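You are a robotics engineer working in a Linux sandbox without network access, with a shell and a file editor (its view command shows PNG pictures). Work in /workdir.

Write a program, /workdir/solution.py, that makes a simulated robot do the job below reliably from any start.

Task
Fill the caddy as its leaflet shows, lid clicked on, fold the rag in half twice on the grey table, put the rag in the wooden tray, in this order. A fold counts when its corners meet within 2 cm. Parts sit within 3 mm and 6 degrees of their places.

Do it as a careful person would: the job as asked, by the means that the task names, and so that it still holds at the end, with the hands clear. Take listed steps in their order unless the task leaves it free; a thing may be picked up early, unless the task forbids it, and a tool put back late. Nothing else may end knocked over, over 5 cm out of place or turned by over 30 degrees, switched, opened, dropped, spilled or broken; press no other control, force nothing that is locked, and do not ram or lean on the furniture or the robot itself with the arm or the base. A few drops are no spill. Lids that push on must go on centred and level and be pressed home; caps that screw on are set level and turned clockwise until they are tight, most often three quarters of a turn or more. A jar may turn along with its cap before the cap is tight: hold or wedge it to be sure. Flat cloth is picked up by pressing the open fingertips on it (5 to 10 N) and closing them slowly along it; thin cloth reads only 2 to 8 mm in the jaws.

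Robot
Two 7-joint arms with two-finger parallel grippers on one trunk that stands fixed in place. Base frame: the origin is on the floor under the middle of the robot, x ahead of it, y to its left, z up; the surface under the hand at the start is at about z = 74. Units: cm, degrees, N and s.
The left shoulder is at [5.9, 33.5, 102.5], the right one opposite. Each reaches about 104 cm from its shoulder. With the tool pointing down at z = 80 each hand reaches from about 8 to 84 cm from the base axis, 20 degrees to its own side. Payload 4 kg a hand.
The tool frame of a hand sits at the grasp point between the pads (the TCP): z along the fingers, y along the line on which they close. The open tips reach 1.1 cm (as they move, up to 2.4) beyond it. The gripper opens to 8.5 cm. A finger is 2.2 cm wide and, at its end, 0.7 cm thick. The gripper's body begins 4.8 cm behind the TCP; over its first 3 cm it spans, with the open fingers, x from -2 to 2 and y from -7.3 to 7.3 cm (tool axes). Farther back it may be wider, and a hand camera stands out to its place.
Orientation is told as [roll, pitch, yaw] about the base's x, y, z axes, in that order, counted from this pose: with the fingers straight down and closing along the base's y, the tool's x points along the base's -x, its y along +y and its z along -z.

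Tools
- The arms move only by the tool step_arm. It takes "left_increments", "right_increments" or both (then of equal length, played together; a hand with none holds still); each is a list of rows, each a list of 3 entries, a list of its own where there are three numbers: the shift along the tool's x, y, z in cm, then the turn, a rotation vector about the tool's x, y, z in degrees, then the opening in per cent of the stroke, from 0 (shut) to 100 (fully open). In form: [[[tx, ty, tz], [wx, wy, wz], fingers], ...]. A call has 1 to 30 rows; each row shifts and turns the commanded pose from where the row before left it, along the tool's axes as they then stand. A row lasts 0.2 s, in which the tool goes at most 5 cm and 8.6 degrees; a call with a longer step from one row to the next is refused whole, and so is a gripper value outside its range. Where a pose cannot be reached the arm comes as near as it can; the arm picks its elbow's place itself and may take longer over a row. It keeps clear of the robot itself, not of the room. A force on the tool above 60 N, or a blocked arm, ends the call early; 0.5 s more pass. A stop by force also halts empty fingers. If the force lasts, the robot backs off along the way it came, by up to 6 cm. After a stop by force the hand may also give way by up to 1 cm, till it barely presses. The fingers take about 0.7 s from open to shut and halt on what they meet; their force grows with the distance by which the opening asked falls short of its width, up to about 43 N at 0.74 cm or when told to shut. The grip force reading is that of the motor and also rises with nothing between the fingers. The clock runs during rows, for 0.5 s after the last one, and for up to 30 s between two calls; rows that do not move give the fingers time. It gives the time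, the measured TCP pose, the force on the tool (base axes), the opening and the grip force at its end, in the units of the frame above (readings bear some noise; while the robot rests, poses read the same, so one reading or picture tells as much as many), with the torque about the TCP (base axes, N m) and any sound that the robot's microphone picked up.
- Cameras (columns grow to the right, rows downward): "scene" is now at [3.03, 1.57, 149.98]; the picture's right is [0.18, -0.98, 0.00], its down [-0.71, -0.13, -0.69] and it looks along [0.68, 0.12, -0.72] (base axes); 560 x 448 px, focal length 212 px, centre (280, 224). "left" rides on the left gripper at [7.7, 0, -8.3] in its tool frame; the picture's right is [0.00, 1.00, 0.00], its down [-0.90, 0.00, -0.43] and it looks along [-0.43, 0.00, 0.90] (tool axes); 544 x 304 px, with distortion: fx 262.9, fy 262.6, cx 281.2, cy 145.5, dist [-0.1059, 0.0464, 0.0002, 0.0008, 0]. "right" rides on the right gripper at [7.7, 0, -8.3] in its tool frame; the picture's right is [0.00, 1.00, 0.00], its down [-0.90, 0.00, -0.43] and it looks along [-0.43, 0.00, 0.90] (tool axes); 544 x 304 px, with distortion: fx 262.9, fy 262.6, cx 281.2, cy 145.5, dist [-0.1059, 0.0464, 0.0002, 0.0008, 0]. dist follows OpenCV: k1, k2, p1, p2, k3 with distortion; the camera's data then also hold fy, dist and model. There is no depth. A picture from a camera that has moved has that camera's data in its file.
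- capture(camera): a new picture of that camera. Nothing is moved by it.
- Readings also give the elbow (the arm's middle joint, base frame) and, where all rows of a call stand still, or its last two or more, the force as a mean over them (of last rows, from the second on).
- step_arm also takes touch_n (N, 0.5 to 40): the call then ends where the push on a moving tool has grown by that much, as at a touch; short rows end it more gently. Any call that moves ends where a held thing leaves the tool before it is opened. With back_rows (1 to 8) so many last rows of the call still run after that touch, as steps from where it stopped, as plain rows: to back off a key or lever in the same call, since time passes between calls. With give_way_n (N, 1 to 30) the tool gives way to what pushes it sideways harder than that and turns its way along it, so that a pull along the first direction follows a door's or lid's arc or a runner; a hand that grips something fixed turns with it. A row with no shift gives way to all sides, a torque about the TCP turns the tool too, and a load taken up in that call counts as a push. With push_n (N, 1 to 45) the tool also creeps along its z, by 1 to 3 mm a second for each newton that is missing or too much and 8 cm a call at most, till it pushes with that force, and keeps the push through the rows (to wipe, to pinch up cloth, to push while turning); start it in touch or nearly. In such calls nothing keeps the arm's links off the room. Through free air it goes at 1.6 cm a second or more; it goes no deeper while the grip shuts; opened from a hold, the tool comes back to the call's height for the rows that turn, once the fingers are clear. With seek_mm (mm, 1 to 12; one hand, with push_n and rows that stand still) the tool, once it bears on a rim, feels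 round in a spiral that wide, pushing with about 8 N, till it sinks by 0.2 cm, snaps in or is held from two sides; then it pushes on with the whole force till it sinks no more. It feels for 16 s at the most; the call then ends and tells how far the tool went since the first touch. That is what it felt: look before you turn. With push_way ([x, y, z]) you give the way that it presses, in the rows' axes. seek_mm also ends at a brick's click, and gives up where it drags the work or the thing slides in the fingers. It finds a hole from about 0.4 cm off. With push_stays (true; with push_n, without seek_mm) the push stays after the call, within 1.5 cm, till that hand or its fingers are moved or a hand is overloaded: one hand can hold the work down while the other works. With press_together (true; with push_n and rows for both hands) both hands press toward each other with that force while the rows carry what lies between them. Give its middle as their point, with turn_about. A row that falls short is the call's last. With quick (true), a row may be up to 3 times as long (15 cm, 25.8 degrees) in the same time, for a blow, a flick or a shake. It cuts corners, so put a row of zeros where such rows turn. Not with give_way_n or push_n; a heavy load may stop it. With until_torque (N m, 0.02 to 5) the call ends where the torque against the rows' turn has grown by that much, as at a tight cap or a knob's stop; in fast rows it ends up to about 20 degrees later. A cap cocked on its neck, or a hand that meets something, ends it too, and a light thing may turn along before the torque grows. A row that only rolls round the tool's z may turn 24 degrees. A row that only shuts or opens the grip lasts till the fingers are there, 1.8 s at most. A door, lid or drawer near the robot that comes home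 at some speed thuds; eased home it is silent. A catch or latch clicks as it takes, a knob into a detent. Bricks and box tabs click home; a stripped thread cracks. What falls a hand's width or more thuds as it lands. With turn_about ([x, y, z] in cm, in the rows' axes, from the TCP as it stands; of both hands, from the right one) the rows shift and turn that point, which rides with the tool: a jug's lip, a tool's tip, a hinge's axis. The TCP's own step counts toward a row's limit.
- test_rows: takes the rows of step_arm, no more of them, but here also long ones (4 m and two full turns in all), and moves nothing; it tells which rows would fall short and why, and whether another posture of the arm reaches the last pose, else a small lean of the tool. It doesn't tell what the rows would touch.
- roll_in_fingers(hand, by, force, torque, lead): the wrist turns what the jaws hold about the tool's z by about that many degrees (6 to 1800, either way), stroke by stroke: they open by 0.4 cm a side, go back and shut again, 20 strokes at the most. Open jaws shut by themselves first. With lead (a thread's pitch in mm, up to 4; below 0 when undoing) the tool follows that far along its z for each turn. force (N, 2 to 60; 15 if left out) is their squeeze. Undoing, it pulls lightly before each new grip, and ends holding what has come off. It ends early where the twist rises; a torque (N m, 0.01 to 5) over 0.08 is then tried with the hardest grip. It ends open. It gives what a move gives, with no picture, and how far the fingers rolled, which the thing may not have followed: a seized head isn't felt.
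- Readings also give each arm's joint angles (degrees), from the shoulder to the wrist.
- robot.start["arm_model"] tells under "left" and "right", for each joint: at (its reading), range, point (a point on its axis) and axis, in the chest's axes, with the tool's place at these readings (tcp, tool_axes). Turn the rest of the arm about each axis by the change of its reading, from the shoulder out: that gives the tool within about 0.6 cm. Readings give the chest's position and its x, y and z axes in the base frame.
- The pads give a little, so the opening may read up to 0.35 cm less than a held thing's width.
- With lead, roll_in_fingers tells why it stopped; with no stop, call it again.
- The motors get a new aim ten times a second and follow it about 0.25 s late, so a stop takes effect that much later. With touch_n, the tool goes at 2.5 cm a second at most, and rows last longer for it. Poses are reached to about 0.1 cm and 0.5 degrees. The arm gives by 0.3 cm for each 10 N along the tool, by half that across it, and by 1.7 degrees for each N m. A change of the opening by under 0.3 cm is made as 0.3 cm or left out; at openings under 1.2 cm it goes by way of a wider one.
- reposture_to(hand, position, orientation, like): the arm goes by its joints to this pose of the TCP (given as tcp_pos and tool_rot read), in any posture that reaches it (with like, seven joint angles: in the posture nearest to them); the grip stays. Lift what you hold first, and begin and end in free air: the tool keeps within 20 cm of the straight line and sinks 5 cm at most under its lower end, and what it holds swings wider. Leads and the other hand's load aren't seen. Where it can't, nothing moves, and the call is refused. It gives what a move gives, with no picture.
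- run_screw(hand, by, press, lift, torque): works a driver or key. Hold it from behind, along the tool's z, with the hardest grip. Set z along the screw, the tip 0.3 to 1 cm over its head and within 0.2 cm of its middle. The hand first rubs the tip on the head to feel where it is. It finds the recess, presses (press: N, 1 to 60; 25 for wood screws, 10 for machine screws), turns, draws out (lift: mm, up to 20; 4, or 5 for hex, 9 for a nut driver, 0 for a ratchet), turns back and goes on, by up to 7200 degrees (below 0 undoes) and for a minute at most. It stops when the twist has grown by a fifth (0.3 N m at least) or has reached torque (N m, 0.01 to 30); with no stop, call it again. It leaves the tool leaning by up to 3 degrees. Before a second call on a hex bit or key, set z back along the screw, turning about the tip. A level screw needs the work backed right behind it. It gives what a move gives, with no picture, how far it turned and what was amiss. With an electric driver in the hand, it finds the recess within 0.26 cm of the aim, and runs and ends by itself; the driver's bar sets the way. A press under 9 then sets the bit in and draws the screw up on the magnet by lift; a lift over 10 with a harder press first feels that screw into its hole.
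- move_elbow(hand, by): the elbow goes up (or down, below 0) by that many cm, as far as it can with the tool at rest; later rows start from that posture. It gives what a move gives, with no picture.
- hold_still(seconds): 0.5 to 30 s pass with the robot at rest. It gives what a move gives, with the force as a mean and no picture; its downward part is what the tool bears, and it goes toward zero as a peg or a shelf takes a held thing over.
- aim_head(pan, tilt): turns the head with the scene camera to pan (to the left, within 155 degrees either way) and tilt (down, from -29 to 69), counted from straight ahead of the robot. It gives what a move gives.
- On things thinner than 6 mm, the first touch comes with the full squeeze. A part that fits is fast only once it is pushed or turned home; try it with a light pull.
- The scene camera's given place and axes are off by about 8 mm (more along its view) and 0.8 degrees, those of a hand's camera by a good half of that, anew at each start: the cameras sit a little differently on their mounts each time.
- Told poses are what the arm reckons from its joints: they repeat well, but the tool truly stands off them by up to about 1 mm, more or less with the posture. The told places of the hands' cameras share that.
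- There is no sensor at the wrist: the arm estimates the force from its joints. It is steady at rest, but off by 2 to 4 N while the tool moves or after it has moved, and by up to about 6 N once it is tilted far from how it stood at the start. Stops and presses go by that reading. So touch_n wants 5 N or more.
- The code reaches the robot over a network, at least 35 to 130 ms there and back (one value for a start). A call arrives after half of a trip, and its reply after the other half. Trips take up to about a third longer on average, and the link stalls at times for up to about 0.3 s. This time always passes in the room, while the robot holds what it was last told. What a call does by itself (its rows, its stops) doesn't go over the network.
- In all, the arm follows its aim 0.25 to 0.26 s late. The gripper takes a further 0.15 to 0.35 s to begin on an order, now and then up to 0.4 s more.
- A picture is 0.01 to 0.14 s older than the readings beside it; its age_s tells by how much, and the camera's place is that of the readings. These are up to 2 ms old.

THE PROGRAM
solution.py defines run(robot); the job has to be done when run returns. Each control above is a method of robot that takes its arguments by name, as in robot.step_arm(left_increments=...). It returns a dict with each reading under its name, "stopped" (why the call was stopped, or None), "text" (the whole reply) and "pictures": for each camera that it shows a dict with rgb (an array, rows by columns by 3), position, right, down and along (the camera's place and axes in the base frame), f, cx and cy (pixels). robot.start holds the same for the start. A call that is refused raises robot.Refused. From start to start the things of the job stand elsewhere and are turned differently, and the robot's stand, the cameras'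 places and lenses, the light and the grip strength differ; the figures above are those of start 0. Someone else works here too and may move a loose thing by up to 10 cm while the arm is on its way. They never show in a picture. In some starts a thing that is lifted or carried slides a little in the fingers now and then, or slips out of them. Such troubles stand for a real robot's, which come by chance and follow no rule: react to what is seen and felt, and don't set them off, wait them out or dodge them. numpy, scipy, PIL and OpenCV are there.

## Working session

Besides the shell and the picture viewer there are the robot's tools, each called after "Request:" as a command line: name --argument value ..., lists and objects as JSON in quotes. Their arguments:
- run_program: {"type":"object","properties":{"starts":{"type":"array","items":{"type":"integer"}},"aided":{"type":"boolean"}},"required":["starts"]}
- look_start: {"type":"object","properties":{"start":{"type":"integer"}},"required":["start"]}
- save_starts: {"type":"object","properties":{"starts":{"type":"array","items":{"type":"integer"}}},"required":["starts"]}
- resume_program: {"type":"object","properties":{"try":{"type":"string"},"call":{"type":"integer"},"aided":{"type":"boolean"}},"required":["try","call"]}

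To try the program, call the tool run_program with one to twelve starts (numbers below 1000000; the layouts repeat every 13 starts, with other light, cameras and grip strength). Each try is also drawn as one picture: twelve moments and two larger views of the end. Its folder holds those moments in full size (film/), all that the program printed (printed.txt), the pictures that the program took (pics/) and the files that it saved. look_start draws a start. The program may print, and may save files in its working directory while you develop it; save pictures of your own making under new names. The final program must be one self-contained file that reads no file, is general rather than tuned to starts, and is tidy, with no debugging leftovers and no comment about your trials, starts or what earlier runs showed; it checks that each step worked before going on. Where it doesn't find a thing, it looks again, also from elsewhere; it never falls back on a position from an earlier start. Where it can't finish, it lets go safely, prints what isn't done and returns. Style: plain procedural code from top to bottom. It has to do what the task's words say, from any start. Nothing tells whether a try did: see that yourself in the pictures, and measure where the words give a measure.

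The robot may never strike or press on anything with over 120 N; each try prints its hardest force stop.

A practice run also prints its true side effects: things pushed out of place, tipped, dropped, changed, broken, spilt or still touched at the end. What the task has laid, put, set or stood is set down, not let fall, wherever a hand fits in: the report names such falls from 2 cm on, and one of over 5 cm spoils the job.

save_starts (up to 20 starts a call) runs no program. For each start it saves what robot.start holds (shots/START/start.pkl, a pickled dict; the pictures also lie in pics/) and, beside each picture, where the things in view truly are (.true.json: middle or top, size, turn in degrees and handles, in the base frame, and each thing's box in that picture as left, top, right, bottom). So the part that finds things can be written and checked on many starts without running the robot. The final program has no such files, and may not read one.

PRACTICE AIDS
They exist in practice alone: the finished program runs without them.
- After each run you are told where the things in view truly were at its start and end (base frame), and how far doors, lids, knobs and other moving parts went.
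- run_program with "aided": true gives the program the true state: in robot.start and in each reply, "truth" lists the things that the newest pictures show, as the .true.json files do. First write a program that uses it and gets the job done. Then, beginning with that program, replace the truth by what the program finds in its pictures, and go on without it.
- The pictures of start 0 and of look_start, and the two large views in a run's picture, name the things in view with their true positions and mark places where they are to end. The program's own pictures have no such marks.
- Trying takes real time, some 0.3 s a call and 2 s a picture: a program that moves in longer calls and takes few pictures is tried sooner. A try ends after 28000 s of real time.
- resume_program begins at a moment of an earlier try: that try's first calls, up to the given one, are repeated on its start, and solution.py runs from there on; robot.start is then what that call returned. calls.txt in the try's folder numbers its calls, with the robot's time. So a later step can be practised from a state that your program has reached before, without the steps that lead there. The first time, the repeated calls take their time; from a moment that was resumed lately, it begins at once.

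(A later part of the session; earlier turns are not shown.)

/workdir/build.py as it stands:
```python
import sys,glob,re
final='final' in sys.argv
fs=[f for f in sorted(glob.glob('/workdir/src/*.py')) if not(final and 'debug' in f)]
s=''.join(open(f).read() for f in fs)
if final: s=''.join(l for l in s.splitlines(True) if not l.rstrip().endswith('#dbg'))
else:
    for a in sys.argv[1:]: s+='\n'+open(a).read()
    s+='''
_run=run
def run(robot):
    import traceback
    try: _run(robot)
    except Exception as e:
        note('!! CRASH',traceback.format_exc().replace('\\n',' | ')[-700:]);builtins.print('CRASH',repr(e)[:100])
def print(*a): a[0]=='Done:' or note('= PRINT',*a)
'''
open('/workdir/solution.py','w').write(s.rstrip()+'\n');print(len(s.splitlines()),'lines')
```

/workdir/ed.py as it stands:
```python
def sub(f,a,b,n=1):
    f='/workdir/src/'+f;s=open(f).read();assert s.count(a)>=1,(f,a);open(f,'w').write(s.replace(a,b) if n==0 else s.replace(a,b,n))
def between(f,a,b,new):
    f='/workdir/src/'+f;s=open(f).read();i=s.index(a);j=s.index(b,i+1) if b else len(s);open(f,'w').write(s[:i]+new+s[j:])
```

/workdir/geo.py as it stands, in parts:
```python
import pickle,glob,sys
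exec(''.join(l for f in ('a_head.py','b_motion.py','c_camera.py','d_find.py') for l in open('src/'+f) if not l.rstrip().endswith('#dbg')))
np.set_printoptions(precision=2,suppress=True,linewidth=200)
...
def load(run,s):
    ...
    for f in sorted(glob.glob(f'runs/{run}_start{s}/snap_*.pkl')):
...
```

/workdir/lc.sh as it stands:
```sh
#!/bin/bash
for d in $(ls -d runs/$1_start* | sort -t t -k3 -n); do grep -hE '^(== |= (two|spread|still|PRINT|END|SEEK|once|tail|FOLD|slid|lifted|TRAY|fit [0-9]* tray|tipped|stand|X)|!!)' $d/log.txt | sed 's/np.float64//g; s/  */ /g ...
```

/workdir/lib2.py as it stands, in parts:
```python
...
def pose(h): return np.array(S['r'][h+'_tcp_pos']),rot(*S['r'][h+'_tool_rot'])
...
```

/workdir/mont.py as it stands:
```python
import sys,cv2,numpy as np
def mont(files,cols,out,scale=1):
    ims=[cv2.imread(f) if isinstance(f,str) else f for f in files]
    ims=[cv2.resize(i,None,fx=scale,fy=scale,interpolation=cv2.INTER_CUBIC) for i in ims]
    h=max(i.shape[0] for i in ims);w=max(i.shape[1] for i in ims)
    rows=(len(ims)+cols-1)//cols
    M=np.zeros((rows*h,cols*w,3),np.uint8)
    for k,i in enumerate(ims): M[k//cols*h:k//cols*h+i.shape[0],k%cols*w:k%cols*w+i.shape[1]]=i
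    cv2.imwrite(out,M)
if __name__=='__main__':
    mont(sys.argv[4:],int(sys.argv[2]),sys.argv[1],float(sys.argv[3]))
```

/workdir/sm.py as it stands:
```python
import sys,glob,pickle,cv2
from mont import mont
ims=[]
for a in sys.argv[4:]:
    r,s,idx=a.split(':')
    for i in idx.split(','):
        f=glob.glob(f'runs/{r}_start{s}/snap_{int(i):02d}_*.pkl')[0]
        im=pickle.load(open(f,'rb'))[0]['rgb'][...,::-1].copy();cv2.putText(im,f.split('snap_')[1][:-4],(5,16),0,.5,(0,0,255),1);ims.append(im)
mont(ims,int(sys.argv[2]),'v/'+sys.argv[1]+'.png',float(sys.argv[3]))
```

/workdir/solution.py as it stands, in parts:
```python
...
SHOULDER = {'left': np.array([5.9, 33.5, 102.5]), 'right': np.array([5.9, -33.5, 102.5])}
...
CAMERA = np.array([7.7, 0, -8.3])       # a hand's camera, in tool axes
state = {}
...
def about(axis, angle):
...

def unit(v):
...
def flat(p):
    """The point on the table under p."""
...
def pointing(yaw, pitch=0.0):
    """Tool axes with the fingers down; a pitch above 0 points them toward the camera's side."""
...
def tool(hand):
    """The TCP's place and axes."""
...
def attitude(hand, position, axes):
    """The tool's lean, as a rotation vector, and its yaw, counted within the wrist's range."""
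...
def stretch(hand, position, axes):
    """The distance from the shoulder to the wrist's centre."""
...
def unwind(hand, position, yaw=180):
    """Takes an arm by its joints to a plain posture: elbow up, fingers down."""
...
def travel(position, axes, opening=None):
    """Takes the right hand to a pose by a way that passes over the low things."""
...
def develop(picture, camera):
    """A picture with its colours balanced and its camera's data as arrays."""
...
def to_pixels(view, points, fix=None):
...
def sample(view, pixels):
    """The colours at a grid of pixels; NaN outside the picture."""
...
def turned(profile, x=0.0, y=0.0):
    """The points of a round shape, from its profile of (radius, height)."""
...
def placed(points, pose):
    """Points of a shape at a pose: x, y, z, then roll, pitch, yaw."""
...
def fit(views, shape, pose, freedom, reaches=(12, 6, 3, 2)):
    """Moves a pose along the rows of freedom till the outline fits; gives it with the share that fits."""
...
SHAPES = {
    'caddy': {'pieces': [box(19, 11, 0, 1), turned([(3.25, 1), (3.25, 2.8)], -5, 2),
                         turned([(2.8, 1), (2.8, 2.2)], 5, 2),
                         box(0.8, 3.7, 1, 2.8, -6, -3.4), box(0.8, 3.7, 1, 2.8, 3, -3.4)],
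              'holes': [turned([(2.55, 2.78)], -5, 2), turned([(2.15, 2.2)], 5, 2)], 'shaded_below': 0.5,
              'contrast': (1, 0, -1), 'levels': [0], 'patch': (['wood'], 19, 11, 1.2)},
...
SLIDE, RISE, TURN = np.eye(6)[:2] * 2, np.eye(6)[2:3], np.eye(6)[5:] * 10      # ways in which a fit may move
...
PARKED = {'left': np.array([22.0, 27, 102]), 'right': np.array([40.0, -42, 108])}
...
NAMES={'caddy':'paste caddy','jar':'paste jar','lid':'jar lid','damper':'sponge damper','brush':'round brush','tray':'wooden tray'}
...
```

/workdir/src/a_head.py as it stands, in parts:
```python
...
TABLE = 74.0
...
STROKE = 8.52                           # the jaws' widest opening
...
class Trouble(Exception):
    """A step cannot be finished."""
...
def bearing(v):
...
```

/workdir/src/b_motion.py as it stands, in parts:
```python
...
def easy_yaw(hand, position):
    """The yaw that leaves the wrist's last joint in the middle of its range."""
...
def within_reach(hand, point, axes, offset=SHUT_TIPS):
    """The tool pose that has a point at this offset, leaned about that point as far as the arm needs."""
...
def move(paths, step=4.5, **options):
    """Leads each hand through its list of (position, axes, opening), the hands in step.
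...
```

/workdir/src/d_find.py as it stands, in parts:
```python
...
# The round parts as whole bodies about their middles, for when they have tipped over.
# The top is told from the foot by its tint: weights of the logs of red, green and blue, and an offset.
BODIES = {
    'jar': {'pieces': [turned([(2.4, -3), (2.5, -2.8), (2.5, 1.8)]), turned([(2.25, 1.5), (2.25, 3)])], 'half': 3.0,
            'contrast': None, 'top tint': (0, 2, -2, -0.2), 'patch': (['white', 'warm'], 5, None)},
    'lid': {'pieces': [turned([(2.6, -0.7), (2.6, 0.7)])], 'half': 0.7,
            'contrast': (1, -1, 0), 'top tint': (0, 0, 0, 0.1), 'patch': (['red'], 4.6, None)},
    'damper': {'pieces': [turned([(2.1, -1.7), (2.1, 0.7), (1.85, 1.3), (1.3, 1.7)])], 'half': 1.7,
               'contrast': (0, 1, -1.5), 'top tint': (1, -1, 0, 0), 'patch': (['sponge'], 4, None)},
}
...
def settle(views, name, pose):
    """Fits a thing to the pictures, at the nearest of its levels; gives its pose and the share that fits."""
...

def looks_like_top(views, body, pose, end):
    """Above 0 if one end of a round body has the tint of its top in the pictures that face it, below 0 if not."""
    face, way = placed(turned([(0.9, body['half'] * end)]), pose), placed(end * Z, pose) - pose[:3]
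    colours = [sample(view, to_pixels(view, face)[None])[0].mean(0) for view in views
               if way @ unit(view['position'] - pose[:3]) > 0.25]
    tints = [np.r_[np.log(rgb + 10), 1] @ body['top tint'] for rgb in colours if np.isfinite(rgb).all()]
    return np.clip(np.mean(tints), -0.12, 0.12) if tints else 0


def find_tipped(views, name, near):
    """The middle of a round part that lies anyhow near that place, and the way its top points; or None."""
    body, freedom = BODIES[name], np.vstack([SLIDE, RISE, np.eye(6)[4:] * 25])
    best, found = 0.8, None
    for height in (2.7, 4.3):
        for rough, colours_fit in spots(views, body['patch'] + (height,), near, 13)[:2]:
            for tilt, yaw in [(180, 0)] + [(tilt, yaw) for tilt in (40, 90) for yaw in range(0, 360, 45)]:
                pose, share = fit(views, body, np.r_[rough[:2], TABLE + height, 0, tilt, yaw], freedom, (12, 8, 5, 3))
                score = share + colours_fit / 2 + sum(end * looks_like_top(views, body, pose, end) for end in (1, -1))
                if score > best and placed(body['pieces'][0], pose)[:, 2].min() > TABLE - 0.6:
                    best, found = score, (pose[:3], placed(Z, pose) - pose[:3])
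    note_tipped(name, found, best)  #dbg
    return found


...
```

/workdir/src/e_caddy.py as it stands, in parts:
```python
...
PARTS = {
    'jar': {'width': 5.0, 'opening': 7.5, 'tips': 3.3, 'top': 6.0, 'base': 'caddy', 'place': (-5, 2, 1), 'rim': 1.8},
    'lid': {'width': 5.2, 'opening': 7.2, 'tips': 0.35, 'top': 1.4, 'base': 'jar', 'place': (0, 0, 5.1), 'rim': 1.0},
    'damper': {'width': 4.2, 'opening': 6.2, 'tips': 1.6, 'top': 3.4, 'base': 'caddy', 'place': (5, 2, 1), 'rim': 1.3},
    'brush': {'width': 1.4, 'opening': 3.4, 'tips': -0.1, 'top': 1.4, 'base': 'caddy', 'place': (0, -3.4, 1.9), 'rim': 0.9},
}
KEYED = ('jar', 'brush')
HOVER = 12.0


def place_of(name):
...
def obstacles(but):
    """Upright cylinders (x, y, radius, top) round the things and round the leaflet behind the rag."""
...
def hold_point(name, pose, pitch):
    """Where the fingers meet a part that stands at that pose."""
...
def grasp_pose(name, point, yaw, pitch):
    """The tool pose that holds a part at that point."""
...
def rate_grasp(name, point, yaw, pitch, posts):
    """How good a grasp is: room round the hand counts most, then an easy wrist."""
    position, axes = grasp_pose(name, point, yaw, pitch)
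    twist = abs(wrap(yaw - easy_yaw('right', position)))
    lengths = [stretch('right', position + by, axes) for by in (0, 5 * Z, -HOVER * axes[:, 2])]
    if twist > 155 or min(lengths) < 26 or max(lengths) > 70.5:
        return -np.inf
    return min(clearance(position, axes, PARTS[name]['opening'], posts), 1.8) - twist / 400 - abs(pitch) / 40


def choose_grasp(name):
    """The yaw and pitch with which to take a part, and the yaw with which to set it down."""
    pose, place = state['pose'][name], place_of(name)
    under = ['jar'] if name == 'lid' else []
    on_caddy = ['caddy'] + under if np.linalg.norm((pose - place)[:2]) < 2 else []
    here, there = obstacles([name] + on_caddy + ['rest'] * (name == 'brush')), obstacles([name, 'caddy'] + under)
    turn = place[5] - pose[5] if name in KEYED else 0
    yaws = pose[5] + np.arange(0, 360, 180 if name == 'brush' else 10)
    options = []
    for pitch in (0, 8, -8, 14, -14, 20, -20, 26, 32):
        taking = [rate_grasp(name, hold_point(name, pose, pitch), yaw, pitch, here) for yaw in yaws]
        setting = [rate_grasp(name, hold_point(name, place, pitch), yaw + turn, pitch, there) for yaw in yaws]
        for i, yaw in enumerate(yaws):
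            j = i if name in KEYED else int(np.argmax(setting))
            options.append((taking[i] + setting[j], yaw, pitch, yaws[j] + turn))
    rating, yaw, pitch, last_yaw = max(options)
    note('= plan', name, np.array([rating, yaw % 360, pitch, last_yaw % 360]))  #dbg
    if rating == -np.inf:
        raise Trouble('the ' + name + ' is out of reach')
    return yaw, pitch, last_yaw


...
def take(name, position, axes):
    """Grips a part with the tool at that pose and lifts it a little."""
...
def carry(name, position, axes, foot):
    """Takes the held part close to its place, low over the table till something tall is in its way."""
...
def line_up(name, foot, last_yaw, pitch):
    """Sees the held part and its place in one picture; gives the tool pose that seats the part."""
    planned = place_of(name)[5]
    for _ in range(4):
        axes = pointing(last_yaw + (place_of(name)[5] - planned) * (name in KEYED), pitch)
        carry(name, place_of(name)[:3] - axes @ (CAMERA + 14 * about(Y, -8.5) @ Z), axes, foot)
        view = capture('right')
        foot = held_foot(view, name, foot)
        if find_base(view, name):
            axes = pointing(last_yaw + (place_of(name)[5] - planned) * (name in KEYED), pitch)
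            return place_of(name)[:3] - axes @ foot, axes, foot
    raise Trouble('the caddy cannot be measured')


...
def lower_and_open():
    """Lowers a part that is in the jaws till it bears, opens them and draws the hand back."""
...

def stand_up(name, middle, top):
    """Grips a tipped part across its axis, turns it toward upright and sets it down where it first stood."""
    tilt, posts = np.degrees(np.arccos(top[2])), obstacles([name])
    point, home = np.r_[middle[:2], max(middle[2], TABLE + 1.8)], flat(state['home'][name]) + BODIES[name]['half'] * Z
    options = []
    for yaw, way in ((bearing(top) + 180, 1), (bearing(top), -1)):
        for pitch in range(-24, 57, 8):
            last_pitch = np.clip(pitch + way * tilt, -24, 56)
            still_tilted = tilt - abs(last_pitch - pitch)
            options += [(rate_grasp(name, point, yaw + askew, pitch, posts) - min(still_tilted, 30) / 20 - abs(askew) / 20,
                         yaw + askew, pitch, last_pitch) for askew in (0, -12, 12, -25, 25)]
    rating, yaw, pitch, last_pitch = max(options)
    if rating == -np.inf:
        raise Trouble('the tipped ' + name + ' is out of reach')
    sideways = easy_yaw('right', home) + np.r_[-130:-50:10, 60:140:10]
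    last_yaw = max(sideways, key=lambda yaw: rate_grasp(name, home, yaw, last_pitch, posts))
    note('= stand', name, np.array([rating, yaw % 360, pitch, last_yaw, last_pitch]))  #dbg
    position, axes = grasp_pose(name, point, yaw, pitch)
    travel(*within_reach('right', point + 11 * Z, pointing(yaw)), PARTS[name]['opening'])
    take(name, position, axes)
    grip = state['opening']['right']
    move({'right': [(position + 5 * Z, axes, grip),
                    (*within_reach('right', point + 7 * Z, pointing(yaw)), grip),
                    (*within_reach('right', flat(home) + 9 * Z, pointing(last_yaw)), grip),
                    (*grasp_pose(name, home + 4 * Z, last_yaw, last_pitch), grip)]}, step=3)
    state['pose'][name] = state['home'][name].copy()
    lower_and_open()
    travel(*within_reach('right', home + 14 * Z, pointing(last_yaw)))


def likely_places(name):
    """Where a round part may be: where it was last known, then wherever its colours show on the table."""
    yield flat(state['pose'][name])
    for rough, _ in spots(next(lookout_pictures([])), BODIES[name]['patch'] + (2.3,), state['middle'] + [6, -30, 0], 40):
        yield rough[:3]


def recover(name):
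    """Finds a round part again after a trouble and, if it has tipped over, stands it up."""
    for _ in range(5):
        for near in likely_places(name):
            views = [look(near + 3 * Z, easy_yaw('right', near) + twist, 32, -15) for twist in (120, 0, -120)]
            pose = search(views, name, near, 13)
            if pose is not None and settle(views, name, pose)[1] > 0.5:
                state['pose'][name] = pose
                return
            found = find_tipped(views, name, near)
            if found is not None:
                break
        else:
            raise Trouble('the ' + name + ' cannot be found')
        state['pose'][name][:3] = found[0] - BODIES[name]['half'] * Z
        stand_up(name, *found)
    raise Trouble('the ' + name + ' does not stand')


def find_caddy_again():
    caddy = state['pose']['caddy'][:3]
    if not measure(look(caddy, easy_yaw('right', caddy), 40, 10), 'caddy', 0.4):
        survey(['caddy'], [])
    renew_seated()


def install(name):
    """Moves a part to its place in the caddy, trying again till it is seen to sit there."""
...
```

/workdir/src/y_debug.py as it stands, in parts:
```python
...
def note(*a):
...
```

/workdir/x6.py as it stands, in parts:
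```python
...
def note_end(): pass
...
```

```bash
cd /workdir && python3 - <<'E'
from ed import *
f='d_find.py'
sub(f,"# The top is told from the foot by its tint: weights of the logs of red, green and blue, and an offset.","# The top is told from the foot by weighing the logs of its red, green and blue, the rings that it shows, and 1.")
sub(f,"'top tint': (0, 2, -2, -0.2)","'top look': (0, 2, -2, 0, -0.2)")
sub(f,"'top tint': (0, 0, 0, 0.1)","'top look': (0, 0, 0, -2, 0.14)")
sub(f,"'top tint': (1, -1, 0, 0)","'top look': (1, -1, 0, 0, 0)")
between(f,"def looks_like_top(","def find_tipped(",'''def looks_like_top(views, body, pose, end):
    """Above 0 if one end of a round body looks like its top in the pictures that face it, below 0 if not."""
    face = placed(turned([(radius, body['half'] * end) for radius in (0.9, 1.3, 1.7, 2.1)]), pose).reshape(4, -1, 3)
    way = placed(end * Z, pose) - pose[:3]
    rings = [np.log(sample(view, to_pixels(view, face)) + 10) for view in views
             if way @ unit(view['position'] - pose[:3]) > 0.25]
    looks = [np.r_[logs[0].mean(0), np.abs(np.diff(logs[..., 0], axis=0)).mean(), 1] @ body['top look']
             for logs in rings if np.isfinite(logs).all()]
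    return np.clip(np.mean(looks), -0.12, 0.12) if looks else 0


''')
f='e_caddy.py'
sub(f,"""            if pose is not None and settle(views, name, pose)[1] > 0.5:
""","""            if (pose is not None and settle(views, name, pose)[1] > 0.5
                    and looks_like_top(views, body, pose + np.r_[body['half'] * Z, 0, 0, 0], 1) >= 0):
""")
sub(f,'''stands it up."""
    for _ in range(5):''','''stands it up."""
    body = BODIES[name]
    for _ in range(5):''')
sub(f,"found[0] - BODIES[name]['half'] * Z","found[0] - body['half'] * Z")
sub(f,"range(-24, 57, 8)","range(-24, 65, 8)")
sub(f,"way * tilt, -24, 56)","way * tilt, -24, 64)")
E
python3 build.py >/dev/null; cat > g30.py <<'E'
import sys,glob,pickle,numpy as np
from solution import *
from builtins import print
out={}
for d in sorted(glob.glob('runs/03[2-8]_*')+glob.glob('runs/043_*')):
    fs=sorted(glob.glob(d+'/snap_*recover*'))
    for i in range(0,len(fs)-2,3):
        P=[pickle.load(open(f,'rb')) for f in fs[i:i+3]]
        if 'fix' not in P[0][1]: continue
        state.update(tint={},fix=P[0][1]['fix']);p0=pickle.load(open(sorted(glob.glob(d+'/snap_*lookout*')+glob.glob(d+'/snap_*survey*')+fs)[0],'rb'))[0];develop(p0,'right')
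        V=[develop(p,'right') for p,r in P];T={t['name']:t for p,r in P for t in r.get('truth',[])}
        for n in BODIES:
            t=T.get(NAMES[n])
            if not t or 10<t['tilt']<170 or (n=='jar' and 'jar lid' in T and T['jar lid']['centre'][2]>80): continue
            c=np.array(t['centre'])
            if sum(20<to_pixels(v,c)[0]<520 and 20<to_pixels(v,c)[1]<180 for v in V)<2: continue
            out.setdefault((n,t['tilt']>90),[]).append((round(float(looks_like_top(V,BODIES[n],np.r_[c,0,0,0],1)),2),fs[i][5:24]))
for k in sorted(out): print(k,len(out[k]),sorted(out[k],reverse=k[1])[:4])
E
python3 g30.py; rm -f log.txt
```

```text
('damper', False) 28 [(0.12, '035_start52/snap_18'), (0.12, '035_start55/snap_18'), (0.12, '035_start55/snap_30'), (0.12, '035_start55/snap_33')]
('jar', False) 10 [(0.02, '036_start61/snap_09'), (0.06, '043_start90/snap_34'), (0.07, '043_start99/snap_11'), (0.1, '043_start90/snap_20')]
('jar', True) 12 [(-0.09, '035_start55/snap_54'), (-0.1, '035_start55/snap_69'), (-0.1, '035_start55/snap_66'), (-0.1, '035_start55/snap_60')]
('lid', False) 27 [(0.12, '035_start55/snap_18'), (0.12, '035_start55/snap_30'), (0.12, '035_start55/snap_33'), (0.12, '035_start55/snap_36')]
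('lid', True) 1 [(-0.08, '043_start86/snap_41')]
```

```bash
cd /workdir && python3 - <<'E'
from ed import *
f='e_caddy.py'
sub(f,"0, 0, 0], 1) >= 0):","0, 0, 0], 1) > -0.04):")
sub(f,"HOVER = 12.0\n","HOVER = 12.0\nSIGHT = CAMERA + 14 * about(Y, -8.5) @ Z    # where the camera sees a place past a held part, in tool axes\n")
sub(f,"axes @ (CAMERA + 14 * about(Y, -8.5) @ Z), axes, foot)","axes @ SIGHT, axes, foot)")
sub(f,"""    if twist > 155 or min(lengths) < 26 or max(lengths) > 70.5:
""","""    sighting = stretch('right', np.r_[(point - axes @ SIGHT)[:2], position[2]], axes)
    if twist > 155 or min(lengths + [sighting + 1]) < 26 or max(lengths) > 70.5:
""")
sub(f,"""def find_caddy_again():
    caddy = state['pose']['caddy'][:3]
""","""def find_caddy_again():
    caddy = state['pose']['caddy'][:3]
    travel(PARKED['right'], pointing(180))
    unwind('right', PARKED['right'])
""")
E
python3 build.py >/dev/null; cat > g31.py <<'E'
import sys,glob,json,numpy as np
import solution as S
from solution import *
from builtins import print
S.note=lambda *a:None
rng=np.random.default_rng(int(sys.argv[1]));bad=0;n=0
for s in range(13):
    T={}
    for f in glob.glob(f'shots/{s}/pics/*.true.json'):
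        J=json.load(open(f));J=J if isinstance(J,list) else J.get('things',J);T.update({t['name']:t for t in J})
    P={k:np.r_[T[v]['centre'][:2],T[v]['centre'][2]-T[v]['size'][2]/2,0,0,T[v]['yaw']] for k,v in NAMES.items() if k!='tray'}
    for trial in range(4):
        state.update(pose={k:v.copy() for k,v in P.items()},middle=flat(T['rag']['centre']),seated=[],opening={'right':3});state['pose']['rest']=P['brush']
        for name in PARTS:
            a=rng.uniform(0,360);d=about(Z,a)@X*rng.uniform(4,10)*(trial>0)*(name!='brush')
            if trial==1: d=unit(P[name][:3]-SHOULDER['right'])*[1,1,0]*9*(name!='brush')
            state['pose'][name][:3]+=d;state['pose'][name][5]+=rng.uniform(-40,40)*(trial>0)*(name!='brush');n+=1
            try: yaw,pitch,last=choose_grasp(name)
            except Trouble as t: print(s,trial,name,state['pose'][name][:2],t);pitch=None
            if pitch is not None:
                pos,ax=grasp_pose(name,hold_point(name,state['pose'][name],pitch),yaw,pitch);foot=ax.T@(state['pose'][name][:3]-pos)
                S.tool=lambda h:(pos+1.2*Z,ax);L=[];S.is_holding=lambda:True
                def mv(paths,**k):
                    now=S.tool('right')
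                    for g in paths['right']:
                        for b in np.linspace(np.r_[now[0],attitude('right',*now)],np.r_[g[0],attitude('right',*g[:2])],15): L.append(stretch('right',b[:3],about(b[3:6],1)@pointing(b[6])))
                        now=g[:2]
                S.move=mv;A=pointing(last,pitch);carry(name,place_of(name)[:3]-A@SIGHT,A,foot)
                if min(L)<25 or max(L)>71 or abs(pitch)>20: print(s,trial,name,state['pose'][name][:2],yaw%360,pitch,last%360,'stretch %.1f %.1f'%(min(L),max(L)))
            state['pose'][name]=place_of(name)
print(n)
E
time python3 g31.py 0
```

```text
0 1 lid [ 88.76 -24.38] 185.31689761992735 26 195.31689761992735 stretch 28.3 69.4
0 2 lid [ 88.45 -26.27] 184.03674210142532 26 194.03674210142532 stretch 28.3 68.9
3 1 damper [ 89.   -37.28] 179.05529504814626 26 149.05529504814626 stretch 30.6 69.3
3 2 damper [ 87.07 -42.97] 170.4311524457081 26 140.4311524457081 stretch 33.1 67.9
7 1 damper [ 86.87 -35.73] 219.27342775403955 32 209.27342775403955 stretch 28.4 69.1
8 1 lid [ 93.7  -21.45] the lid is out of reach
8 3 lid [ 88.89 -16.06] 168.87191436632915 32 208.87191436632915 stretch 25.8 69.9
9 1 lid [ 88.91 -33.95] 180.4908385112554 26 170.4908385112554 stretch 27.3 69.1
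9 2 lid [ 87.2  -40.44] 171.86124760015161 26 171.86124760015161 stretch 27.0 67.7
9 3 lid [ 87.01 -30.58] 183.34537185082036 26 213.34537185082036 stretch 26.1 67.2
12 1 lid [ 92.22 -25.52] 200.773996262162 32 210.773996262162 stretch 25.9 70.8
208
real	0m17.443s
user	0m17.303s
sys	0m0.111s
```

```bash
cd /workdir && python3 - <<'E'
from ed import *
sub('e_caddy.py',"20, -20, 26, 32):","20, -20, 26, 32, 40):")
E
awk '$2>386 && $2<402' runs/043_start86/calls.txt; grep -A4 "On the way back" runs/043_start86/log.txt | cut -c1-120; cat > x8.py <<'E'
def run(robot):
    r=pickle.load(open('/workdir/runs/043_start86/snap_40_find_caddy_again.pkl','rb'))[1];r0=pickle.load(open('/workdir/runs/043_start86/snap_07_look.pkl' if 0 else sorted(__import__('glob').glob('/workdir/runs/043_start86/snap_07*'))[0],'rb'))
    state.update(robot=robot, reply=robot.start, opening={'left':STROKE,'right':6}, tint={}, pose=r['pose'], fix=r['fix'], seated=['jar'], taken=None, snapped=False, middle=np.array([56.3,2.5,74]),home=r0[1]['pose'])
    develop(r0[0],'right');note('== start')
    try:
        find_caddy_again();recover('lid');install('lid');note_end()
    except Trouble as t: note('!! GAVE UP',t)
E
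python3 build.py x8.py
```

```text
179 386.6 s step_arm
180 388.8 s step_arm
181 390.6 s step_arm
182 392.2 s step_arm
183 393.6 s step_arm
184 394.7 s hold_still
185 394.8 s capture
186 398.7 s step_arm
187 399.8 s hold_still
188 399.9 s capture
= PRINT On the way back: stopped in row 9 (right hand): the held thing left the tool; the commanded pose is now the meas
  t=390.6  | r [50.09 -34.17 89.32] [0.5 24.1 172.6] F[-0.3 0.8 -1.0] w6.07 J[-51 53 -88 124 85 64 -84]  
  t=392.2  | r [48.08 -33.88 95.83] [0.5 24.2 172.6] F[0.5 1.4 -2.6] w6.07 J[-57 47 -99 121 73 68 -77]  
  t=393.6  | r [43.72 -33.68 104.34] [-0.4 9.9 180.0] F[0.9 1.3 -0.9] w6.07 J[-59 46 -109 103 51 88 -54]  
  picture 40 find_caddy_again
1529 lines
```

Request:
resume_program --try "043_start86" --call 182 --aided true

```text
start 86: the program ran to its end; ended at 1465 s after 456 calls; force stops 0; side effects: none; picture: runs/047_start86/film.png
truly, at the start (base frame, cm): paste caddy middle [46.1, -33.7, 75.4], turned 92.0 degrees; paste jar middle [72.5, -24.0, 77.0], turned 106.0 degrees; sponge damper middle [58.5, -22.7, 75.7], turned -50.0 degrees; round brush middle [64.3, -35.4, 75.9], turned -94.0 degrees; jar lid middle [85.3, -22.6, 74.7], turned 16.0 degrees; rag middle [56.3, 2.5, 74.1], its own corners [[40.9, 21.4, 74.1], [40.8, -14.8, 74.1], [70.8, -15.8, 74.1], [70.9, 20.4, 74.3]], 100% lying open; grey table top [65.3, 1.0, 74.0], turned -90.0 degrees; wooden tray top [54.3, 36.5, 74.5], turned -90.0 degrees; brush rest middle [64.3, -33.9, 74.9], turned -94.0 degrees; wooden tray middle [54.3, 36.5, 75.5], turned -90.0 degrees; leaflet middle [83.0, 8.5, 87.3], turned -92.0 degrees
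truly, at the end (base frame, cm): paste caddy middle [46.1, -33.7, 75.4], turned 92.0 degrees; paste jar middle [44.4, -38.8, 78.0], turned 160.0 degrees; sponge damper middle [58.5, -22.7, 75.7], turned -50.0 degrees; round brush middle [64.4, -35.6, 75.9], turned -92.0 degrees; jar lid middle [84.8, -22.8, 74.7], turned 134.0 degrees; rag middle [56.3, 2.5, 74.1], its own corners [[40.9, 21.4, 74.1], [40.8, -14.8, 74.1], [70.8, -15.8, 74.1], [70.9, 20.4, 74.3]], 100% lying open; grey table top [65.3, 1.0, 74.0], turned -90.0 degrees; wooden tray top [54.3, 36.5, 74.5], turned -90.0 degrees; brush rest middle [64.4, -34.2, 74.9], turned -91.0 degrees; leaflet middle [83.0, 8.5, 87.3], turned -92.0 degrees; wooden tray middle [54.3, 36.5, 75.5], turned -90.0 degrees
```

```bash
cd /workdir && grep -E '^(=|!!)' runs/047_start86/log.txt | sed 's/  */ /g' | cut -c1-190 | head -60
```

```text
== start
= fit 1 caddy 0.86 err [-0.03 0.09 0. ] 0.3
= fit 4 lid search 0.54 err [0.11 0.01 0.7 ] 87.0 TILT 174
= tipped 4 lid 1.40 err [ 0.09 -0.11 0.3 ] tilt 179 at -169 true 174 -87.0 [74.0, 76.0]
= stand lid [ -1.49 178.84 0. 57.74 -24. ]
= fit 7 lid search 0.93 err [0.14 0.04 0. ] -153.0 TILT 180
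= plan lid [ -1.51 200. 20. 200. ]
= fit 8 lid 0.98 err [-0.15 0.01 0. ] -153.0 TILT 180
= fit 9 lid held 0.90 err [-0.15 0.02 0.22] -54.7 TILT 178 slip [ 0.08 0.02 -0.19]
= fit 9 jar 0.94 err [-0.06 0.01 0. ] 2.3
= touch lid [ 0.04 -0.08 1.14] [-0.6, 1.9, 1.1] False
= touch lid [ 0.05 -0.12 1.13] [-1.0, 2.4, 0.2] False
= touch lid [-0.01 -0.08 1.12] [-2.2, 2.3, 1.0] False
= fit 10 lid held 0.90 err [-0.11 -0.04 0.18] -54.7 TILT 178 slip [ 0.14 0.02 -0.22]
= SEEK lid [-0.29 -0.61 1.07] None
= fit 11 lid held 0.86 err [-0.09 0.03 0.27] -52.7 TILT 176 slip [ 0.1 0. -0.24]
= fit 11 jar 0.98 err [-0. -0.06 0. ] -1.7
= touch lid [ 0.07 -0.06 1.37] [0.5, 1.5, 1.2] False
= touch lid [ 0.11 -0.04 1.32] [0.4, 1.0, 0.2] False
= touch lid [ 0.04 -0.08 1.26] [-0.3, 0.6, 2.3] False
= fit 12 lid held 0.88 err [-0.08 -0.01 0.21] -52.7 TILT 176 slip [ 0.08 0.01 -0.26]
= SEEK lid [0.2 0.5 1.15] None
= fit 13 lid held 0.90 err [-0.06 -0.01 0.25] -52.7 TILT 179 slip [ 0.07 0.03 -0.2 ]
= fit 13 jar 0.98 err [-0. 0. 0.] -5.7
= touch lid [0.05 0.03 1.19] [0.1, 2.3, 1.4] False
= touch lid [0.05 0.02 1.18] [-0.3, 3.1, 1.8] False
= touch lid [0.08 0.01 1.18] [0.1, 2.0, 1.8] False
= fit 14 lid held 0.92 err [-0.09 0.03 0.19] -52.7 TILT 179 slip [ 0.12 -0.05 -0.29]
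= SEEK lid [ 0.59 -0.24 1.11] None
= PRINT Trying again: the lid does not go into its place
= fit 15 caddy 0.85 err [-0.05 0.1 0. ] 0.4
= fit 18 lid search 0.88 err [ 0.13 -0.01 0. ] -143.0 TILT 180
= plan lid [ -1.44 200. 20. 200. ]
= fit 19 lid 0.98 err [-0.1 0.06 0. ] -143.0 TILT 180
= fit 20 lid held 0.90 err [-0.13 0.03 0.19] -51.6 TILT 180 slip [ 0.13 0.02 -0.1 ]
= fit 20 jar 0.98 err [-0.01 -0.02 0. ] -8.6
= touch lid [-0. -0.04 1.08] [-1.1, 1.2, 1.2] False
= touch lid [ 0.01 -0.03 1.08] [-0.9, 1.1, 1.7] False
= touch lid [ 0.03 -0.03 1.08] [-0.9, 0.7, 2.2] False
= fit 21 lid held 0.90 err [-0.1 -0.02 0.14] -51.6 TILT 180 slip [ 0.08 0.01 -0.18]
= SEEK lid [-0.25 -0.48 1.06] None
= fit 22 lid held 0.90 err [-0.14 -0. 0.22] -52.6 TILT 180 slip [ 0.16 0.02 -0.16]
= fit 22 jar 0.98 err [-0.05 0.02 0. ] -12.6
= touch lid [ 0.04 -0.08 1.11] [-1.3, 1.6, 0.8] False
= touch lid [ 0.03 -0.07 1.11] [-1.0, 2.7, 1.3] False
= touch lid [ 0.02 -0.07 1.1 ] [-1.2, 3.2, 1.5] False
= fit 23 lid held 0.92 err [-0.13 -0.03 0.12] -51.6 TILT 180 slip [ 0.1 0.02 -0.2 ]
= SEEK lid [ 0.53 -0.37 1.07] None
= fit 24 lid held 0.92 err [-0.09 -0.03 0.23] -52.6 TILT 180 slip [ 0.08 0.02 -0.14]
= fit 24 jar 0.96 err [ 0.02 -0.05 0. ] -15.6
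= touch lid [0.02 0.01 1.11] [-0.4, 0.4, -0.2] False
= touch lid [0.01 0.01 1.11] [-0.1, 0.3, -0.3] False
= touch lid [0.02 0.02 1.11] [0.2, 1.2, -0.4] False
= fit 25 lid held 0.90 err [-0.16 0.01 0.14] -52.6 TILT 180 slip [ 0.17 0.03 -0.21]
= SEEK lid [-0.27 -0.49 1.07] None
= PRINT Trying again: the lid does not go into its place
= fit 26 caddy 0.85 err [-0.15 0.01 0. ] 0.4
= fit 29 lid search 0.87 err [ 0.14 -0.02 0. ] -144.0 TILT 180
= plan lid [ -1.53 190. 20. 200. ]
= fit 30 lid 0.98 err [-0.08 0.08 0. ] -144.0 TILT 180
```

```bash
cd /workdir && for k in jar lid damper brush; do echo $k $(grep -l "SEEK $k" runs/03[0-8]_*/log.txt runs/043_*/log.txt | cut -d/ -f2); done; grep -l "= END" runs/03[0-8]_*/log.txt runs/043_*/log.txt | wc -l; grep -h "= END" runs/03[0-8]_*/log.txt runs/043_*/log.txt | sed 's/.*jar \[[^]]*\] \([-0-9.]*\) lid.*/\1/' | sort -n | tr '\n' ' '; rm -f v/a.png; python3 sm.py a 3 1 047:86:5,6,7,8,16,17
```

```text
jar 032_start52 035_start52 035_start55
lid 043_start86
damper 031_start40 043_start98
brush
35
-125.0 -45.0 -2.0 -2.0 -2.0 -1.0 -1.0 -1.0 -1.0 -1.0 -1.0 -1.0 0.0 0.0 0.0 0.0 0.0 0.0 0.0 1.0 1.0 1.0 1.0 2.0 2.0 2.0 2.0 2.0 3.0 3.0 17.0 17.0 39.0 108.0 128.0 
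```

View /workdir/v/a.png

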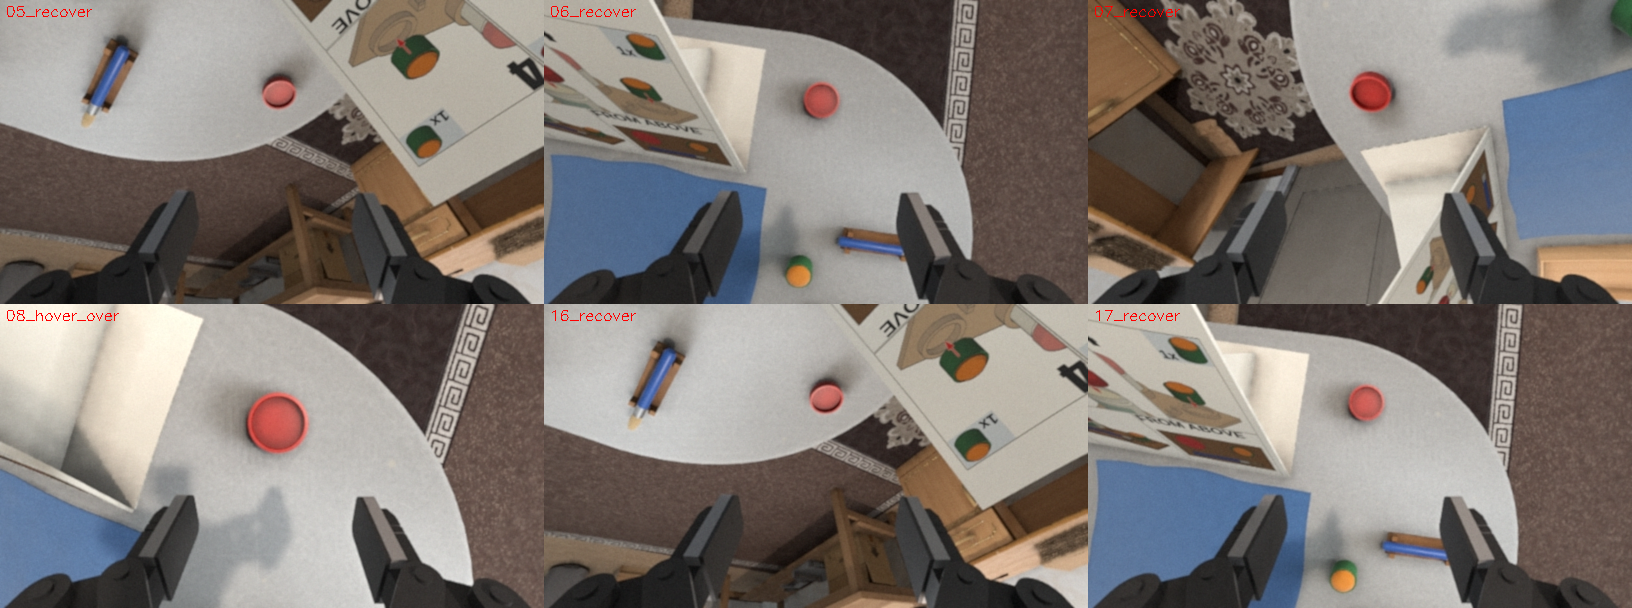

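```bash
cd /workdir && python3 build.py >/dev/null && cat > g29.py <<'E'
import sys,glob,pickle,numpy as np
from solution import *
from builtins import print
out={0:[],1:[]};R=np.arange(0.9,2.51,0.1)
for f in sorted(glob.glob('runs/03[4-8]_*/snap_*')+glob.glob('runs/04[37]_*/snap_*')):
    if not any(k in f for k in ('recover','hover_over','calibrate')): continue
    p,r=pickle.load(open(f,'rb'));t={t['name']:t for t in r.get('truth',[])}.get('jar lid')
    if not t or 10<t['tilt']<170 or 'fix' not in r: continue
    state.update(tint={},fix=r['fix']);v=develop(p,'right')
    c=np.array(t['centre']);px=to_pixels(v,c)
    if not(30<px[0]<510 and 25<px[1]<170) or np.linalg.norm(v['position']-c)>45: continue
    pose=fit([v],SHAPES['lid'],np.r_[c-[0,0,.7],0,0,0],SLIDE,(6,3,2))[0]
    face=placed(turned([(r,1.4) for r in R]),pose).reshape(len(R),-1,3)
    L=np.log(sample(v,to_pixels(v,face))+10)
    if np.isfinite(L).all(): out[int(t['tilt']>90)].append((L,f[5:]))
pickle.dump(out,open('v/lid.pkl','wb'))
E
python3 g29.py; python3 - <<'E'
import pickle,numpy as np
out=pickle.load(open('/workdir/v/lid.pkl','rb'));R=np.arange(0.9,2.51,0.1);np.set_printoptions(precision=2,suppress=True,linewidth=200)
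for k in out: print(k,len(out[k]),np.mean([L[...,0].mean(1)-L[0,:,0].mean() for L,_ in out[k]],0))
def ix(r): return int(round((r-.9)/.1))
F={'rough':lambda L:np.abs(np.diff(L[[0,4,8,12],:,0],axis=0)).mean(),
'rough2':lambda L:np.abs(np.diff(L[[0,6,10,14],:,0],axis=0)).mean(),
'curv':lambda L:np.abs(np.diff(L[[5,8,11,14],:,0],2,axis=0)).mean(),
'dip':lambda L:np.mean(L[14,:,0]-L[:14,:,0].min(0)),
'dip23':lambda L:np.mean(np.maximum(L[14,:,0]-L[[0,6,10],:,0].min(0),0)),
'dip2':lambda L:np.mean(np.minimum(L[14,:,0],L[0,:,0])-L[:15,:,0].min(0)),
'dip3':lambda L:np.mean(np.minimum(L[14,:,0],L[0,:,0])-L[[0,7,11,14],:,0].min(0))}
for n,f in F.items():
    a,b=[np.array([f(L) for L,_ in out[k]]) for k in (0,1)];print(n,np.percentile(a,[50,90,98,100]).round(3).tolist(),np.percentile(b,[0,10,50]).round(3).tolist())
E
rm -f log.txt
```

```text
0 141 [ 0.    0.    0.    0.    0.    0.    0.    0.    0.    0.    0.    0.   -0.   -0.   -0.02 -0.04 -0.09]
1 33 [ 0.   -0.01 -0.02 -0.04 -0.06 -0.08 -0.11 -0.15 -0.18 -0.21 -0.23 -0.24 -0.22 -0.16 -0.08 -0.02 -0.02]
rough [0.006, 0.019, 0.028, 0.056] [0.055, 0.059, 0.105]
rough2 [0.013, 0.021, 0.033, 0.065] [0.076, 0.08, 0.156]
curv [0.015, 0.022, 0.025, 0.036] [0.078, 0.081, 0.17]
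dip [-0.007, 0.019, 0.071, 0.179] [0.08, 0.085, 0.212]
dip23 [0.003, 0.021, 0.072, 0.178] [0.062, 0.069, 0.197]
dip2 [0.001, 0.003, 0.008, 0.01] [0.08, 0.085, 0.212]
dip3 [0.0, 0.002, 0.003, 0.008] [0.078, 0.083, 0.191]
```

```bash
cd /workdir && python3 - <<'E'
from ed import *
f='d_find.py'
sub(f,"its red, green and blue, the rings that it shows, and 1.","its red, green and blue, the depth of a dark ring on it, and 1.")
sub(f,"'top look': (0, 0, 0, -2, 0.14)","'top look': (0, 0, 0, -3, 0.1)")
sub(f,"(0.9, 1.3, 1.7, 2.1)","(0.9, 1.6, 2.0, 2.3)")
sub(f,"np.abs(np.diff(logs[..., 0], axis=0)).mean(), 1]","(logs[[0, -1]].min(0) - logs.min(0))[:, 0].mean(), 1]")
f='e_caddy.py'
between(f,"def stand_up(","def likely_places(",'''def stand_up(name, middle, top):
    """Grips a tipped part across its axis, turns it toward upright and sets it down where it or a seated part first stood."""
    tilt, posts = np.degrees(np.arccos(top[2])), obstacles([name])
    point, options = np.r_[middle[:2], max(middle[2], TABLE + 1.8)], []
    for yaw, way in ((bearing(top) + 180, 1), (bearing(top), -1)):
        for pitch in range(-24, 65, 8):
            last_pitch = np.clip(pitch + way * tilt, -24, 64)
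            undone = np.interp(tilt - abs(last_pitch - pitch), [0, 30, 90, 115, 180], [0, 1.5, 2, 4, 6])
            options += [(rate_grasp(name, point, yaw + askew, pitch, posts) - undone - abs(askew) / 20,
                         yaw + askew, pitch, last_pitch) for askew in (0, -12, 12, -25, 25)]
    rating, yaw, pitch, last_pitch = max(options)
    if rating == -np.inf:
        raise Trouble('the tipped ' + name + ' is out of reach')
    free = [flat(state['home'][part]) + BODIES[name]['half'] * Z for part in state['seated'] + [name]]
    spot, last_yaw = max(((p, easy_yaw('right', p) + twist) for p in free for twist in np.r_[-130:-50:10, 60:140:10]),
                         key=lambda choice: rate_grasp(name, *choice, last_pitch, posts) - choice[0][0] / 50)
    note('= stand', name, np.array([rating, yaw % 360, pitch, last_yaw, last_pitch]), spot)  #dbg
    position, axes = grasp_pose(name, point, yaw, pitch)
    travel(*within_reach('right', point + 11 * Z, pointing(yaw)), PARTS[name]['opening'])
    take(name, position, axes)
    grip = state['opening']['right']
    move({'right': [(position + 5 * Z, axes, grip),
                    (*within_reach('right', point + 7 * Z, pointing(yaw)), grip),
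                    (*within_reach('right', flat(spot) + 9 * Z, pointing(last_yaw)), grip),
                    (*grasp_pose(name, spot + 4 * Z, last_yaw, last_pitch), grip)]}, step=3)
    state['pose'][name][:3] = flat(spot)
    lower_and_open()
    travel(*within_reach('right', spot + 14 * Z, pointing(last_yaw)))


''')
E
sed -i "s/find_caddy_again();recover('lid');install('lid');note_end()/find_caddy_again();recover('lid')/" x8.py; python3 build.py x8.py
```

```text
1529 lines
```

Request:
resume_program --try "043_start86" --call 182 --aided true

```text
start 86: the program ran to its end; ended at 479 s after 40 calls; force stops 0; side effects: none; picture: runs/048_start86/film.png
truly, at the start (base frame, cm): paste caddy middle [46.1, -33.7, 75.4], turned 92.0 degrees; paste jar middle [72.5, -24.0, 77.0], turned 106.0 degrees; sponge damper middle [58.5, -22.7, 75.7], turned -50.0 degrees; round brush middle [64.3, -35.4, 75.9], turned -94.0 degrees; jar lid middle [85.3, -22.6, 74.7], turned 16.0 degrees; rag middle [56.3, 2.5, 74.1], its own corners [[40.9, 21.4, 74.1], [40.8, -14.8, 74.1], [70.8, -15.8, 74.1], [70.9, 20.4, 74.3]], 100% lying open; grey table top [65.3, 1.0, 74.0], turned -90.0 degrees; wooden tray top [54.3, 36.5, 74.5], turned -90.0 degrees; brush rest middle [64.3, -33.9, 74.9], turned -94.0 degrees; wooden tray middle [54.3, 36.5, 75.5], turned -90.0 degrees; leaflet middle [83.0, 8.5, 87.3], turned -92.0 degrees
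truly, at the end (base frame, cm): paste caddy middle [46.0, -33.6, 75.4], turned 91.0 degrees; paste jar middle [44.1, -38.6, 78.0], turned 89.0 degrees; sponge damper middle [58.5, -22.7, 75.7], turned -50.0 degrees; round brush middle [64.5, -35.3, 75.9], turned -90.0 degrees; jar lid middle [77.3, -22.5, 74.8], turned 86.0 degrees; rag middle [56.3, 2.5, 74.1], its own corners [[40.9, 21.4, 74.1], [40.8, -14.8, 74.1], [70.8, -15.8, 74.1], [70.9, 20.4, 74.3]], 100% lying open; grey table top [65.3, 1.0, 74.0], turned -90.0 degrees; wooden tray top [54.3, 36.5, 74.5], turned -90.0 degrees; brush rest middle [64.7, -34.0, 74.9], turned -91.0 degrees; leaflet middle [83.0, 8.5, 87.3], turned -92.0 degrees; wooden tray middle [54.3, 36.5, 75.5], turned -90.0 degrees
```

```bash
cd /workdir && grep -E '^(=|!!)' runs/048_start86/log.txt | sed 's/  */ /g' | cut -c1-190 | head -40
```

```text
== start
= fit 1 caddy 0.85 err [-0.03 0.09 0. ] 0.4
= fit 4 lid search 0.56 err [ 0.13 -0. 0.7 ] 87.0 TILT 174
= tipped 4 lid 1.39 err [ 0.1 -0.11 0.29] tilt 178 at -158 true 174 -87.0 [74.0, 76.0]
= stand lid [ -4.34 34.47 -24. 248.04 64. ] [ 72.48 -24.09 74.7 ]
= tipped 7 lid 1.43 err [-0.11 -0.06 -0.03] tilt 91 at 68 true 90 158.0 [73.3, 80.0]
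= stand lid [ -0.84 67.75 -16. 88.04 -24. ] [ 72.48 -24.09 74.7 ]
!! t=479.0 | r [72.33 -23.34 85.89] [0.0 -0.1 71.3] F[0.2 -0.1 0.2] w3.67 J[13 60 15 43 -14 78 -111] stopped in row 5 (right hand): the held thing left the tool; the commanded pose is now th
!! GAVE UP stopped in row 5 (right hand): the held thing left the tool; the commanded pose is now the measured one
```

```bash
cd /workdir && cat > g32.py <<'E'
import glob,pickle,numpy as np
from solution import *
from builtins import print
r=pickle.load(open(glob.glob('runs/048_start86/snap_07*')[0],'rb'))[1];t={t['name']:t for t in r['truth']}['jar lid'];print(t['centre'])
state.update(pose=r['pose'],middle=np.array([56.3,2.5,74]));posts=obstacles(['lid']);p=np.array(t['centre'])
for yaw in (248,68):
    print(yaw,[(pitch,round(rate_grasp('lid',p,yaw,pitch,posts),1),round(stretch('right',*grasp_pose('lid',p,yaw,pitch)))) for pitch in range(-24,65,8)])
E
python3 g32.py | sed 's/np.float64//g'; grep -A9 "= stand lid \[ *-0.84" runs/048_start86/log.txt | sed 's/  */ /g' | cut -c1-150
```

```text
[72.4, -23.2, 76.6]
248 [(-24, -inf, 75), (-16, -inf, 72), (-8, -inf, 70), (0, (-2.9), 68), (8, (-2.5), 65), (16, (-2.3), 63), (24, (-2.2), 62), (32, (-1.7), 60), (40, (-0.6), 59), (48, (0.4), 59), (56, (0.1), 59), (64, (-0.4), 59)]
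68 [(-24, (0.9), 62), (-16, (1.1), 63), (-8, (0.7), 65), (0, (-1.1), 68), (8, -inf, 70), (16, -inf, 72), (24, -inf, 75), (32, -inf, 78), (40, -inf, 80), (48, -inf, 82), (56, -inf, 85), (64, -inf, 87)]
= stand lid [ -0.84 67.75 -16. 88.04 -24. ] [ 72.48 -24.09 74.7 ]
 t=469.6 | r [72.28 -23.33 90.11] [-1.5 -0.9 67.7] F[0.8 -0.1 -0.3] w7.08 J[14 56 17 43 -15 80 -114] 
 t=471.6 | r [71.86 -24.12 80.44] [0.1 -16.0 67.4] F[0.7 1.4 1.0] w7.08 J[4 57 6 63 -24 57 -100] 
 t=474.0 {'touch_n': 8} | r [72.15 -23.75 78.23] [0.0 -16.0 67.9] F[-0.4 0.2 0.1] w7.08 J[4 59 6 62 -25 55 -100] 
 t=476.2 | r [72.13 -23.75 78.23] [0.0 -16.0 67.9] F[-0.8 0.5 3.2] w5.16 J[4 59 6 62 -25 55 -100] 
 t=477.4 | r [72.17 -23.79 79.34] [0.1 -16.0 67.9] F[-0.6 -0.1 -0.4] w5.16 J[4 58 6 62 -24 56 -100] 
!! t=479.0 | r [72.33 -23.34 85.89] [0.0 -0.1 71.3] F[0.2 -0.1 0.2] w3.67 J[13 60 15 43 -14 78 -111] stopped in row 5 (right hand): the held thing lef
!! GAVE UP stopped in row 5 (right hand): the held thing left the tool; the commanded pose is now the measured one
```

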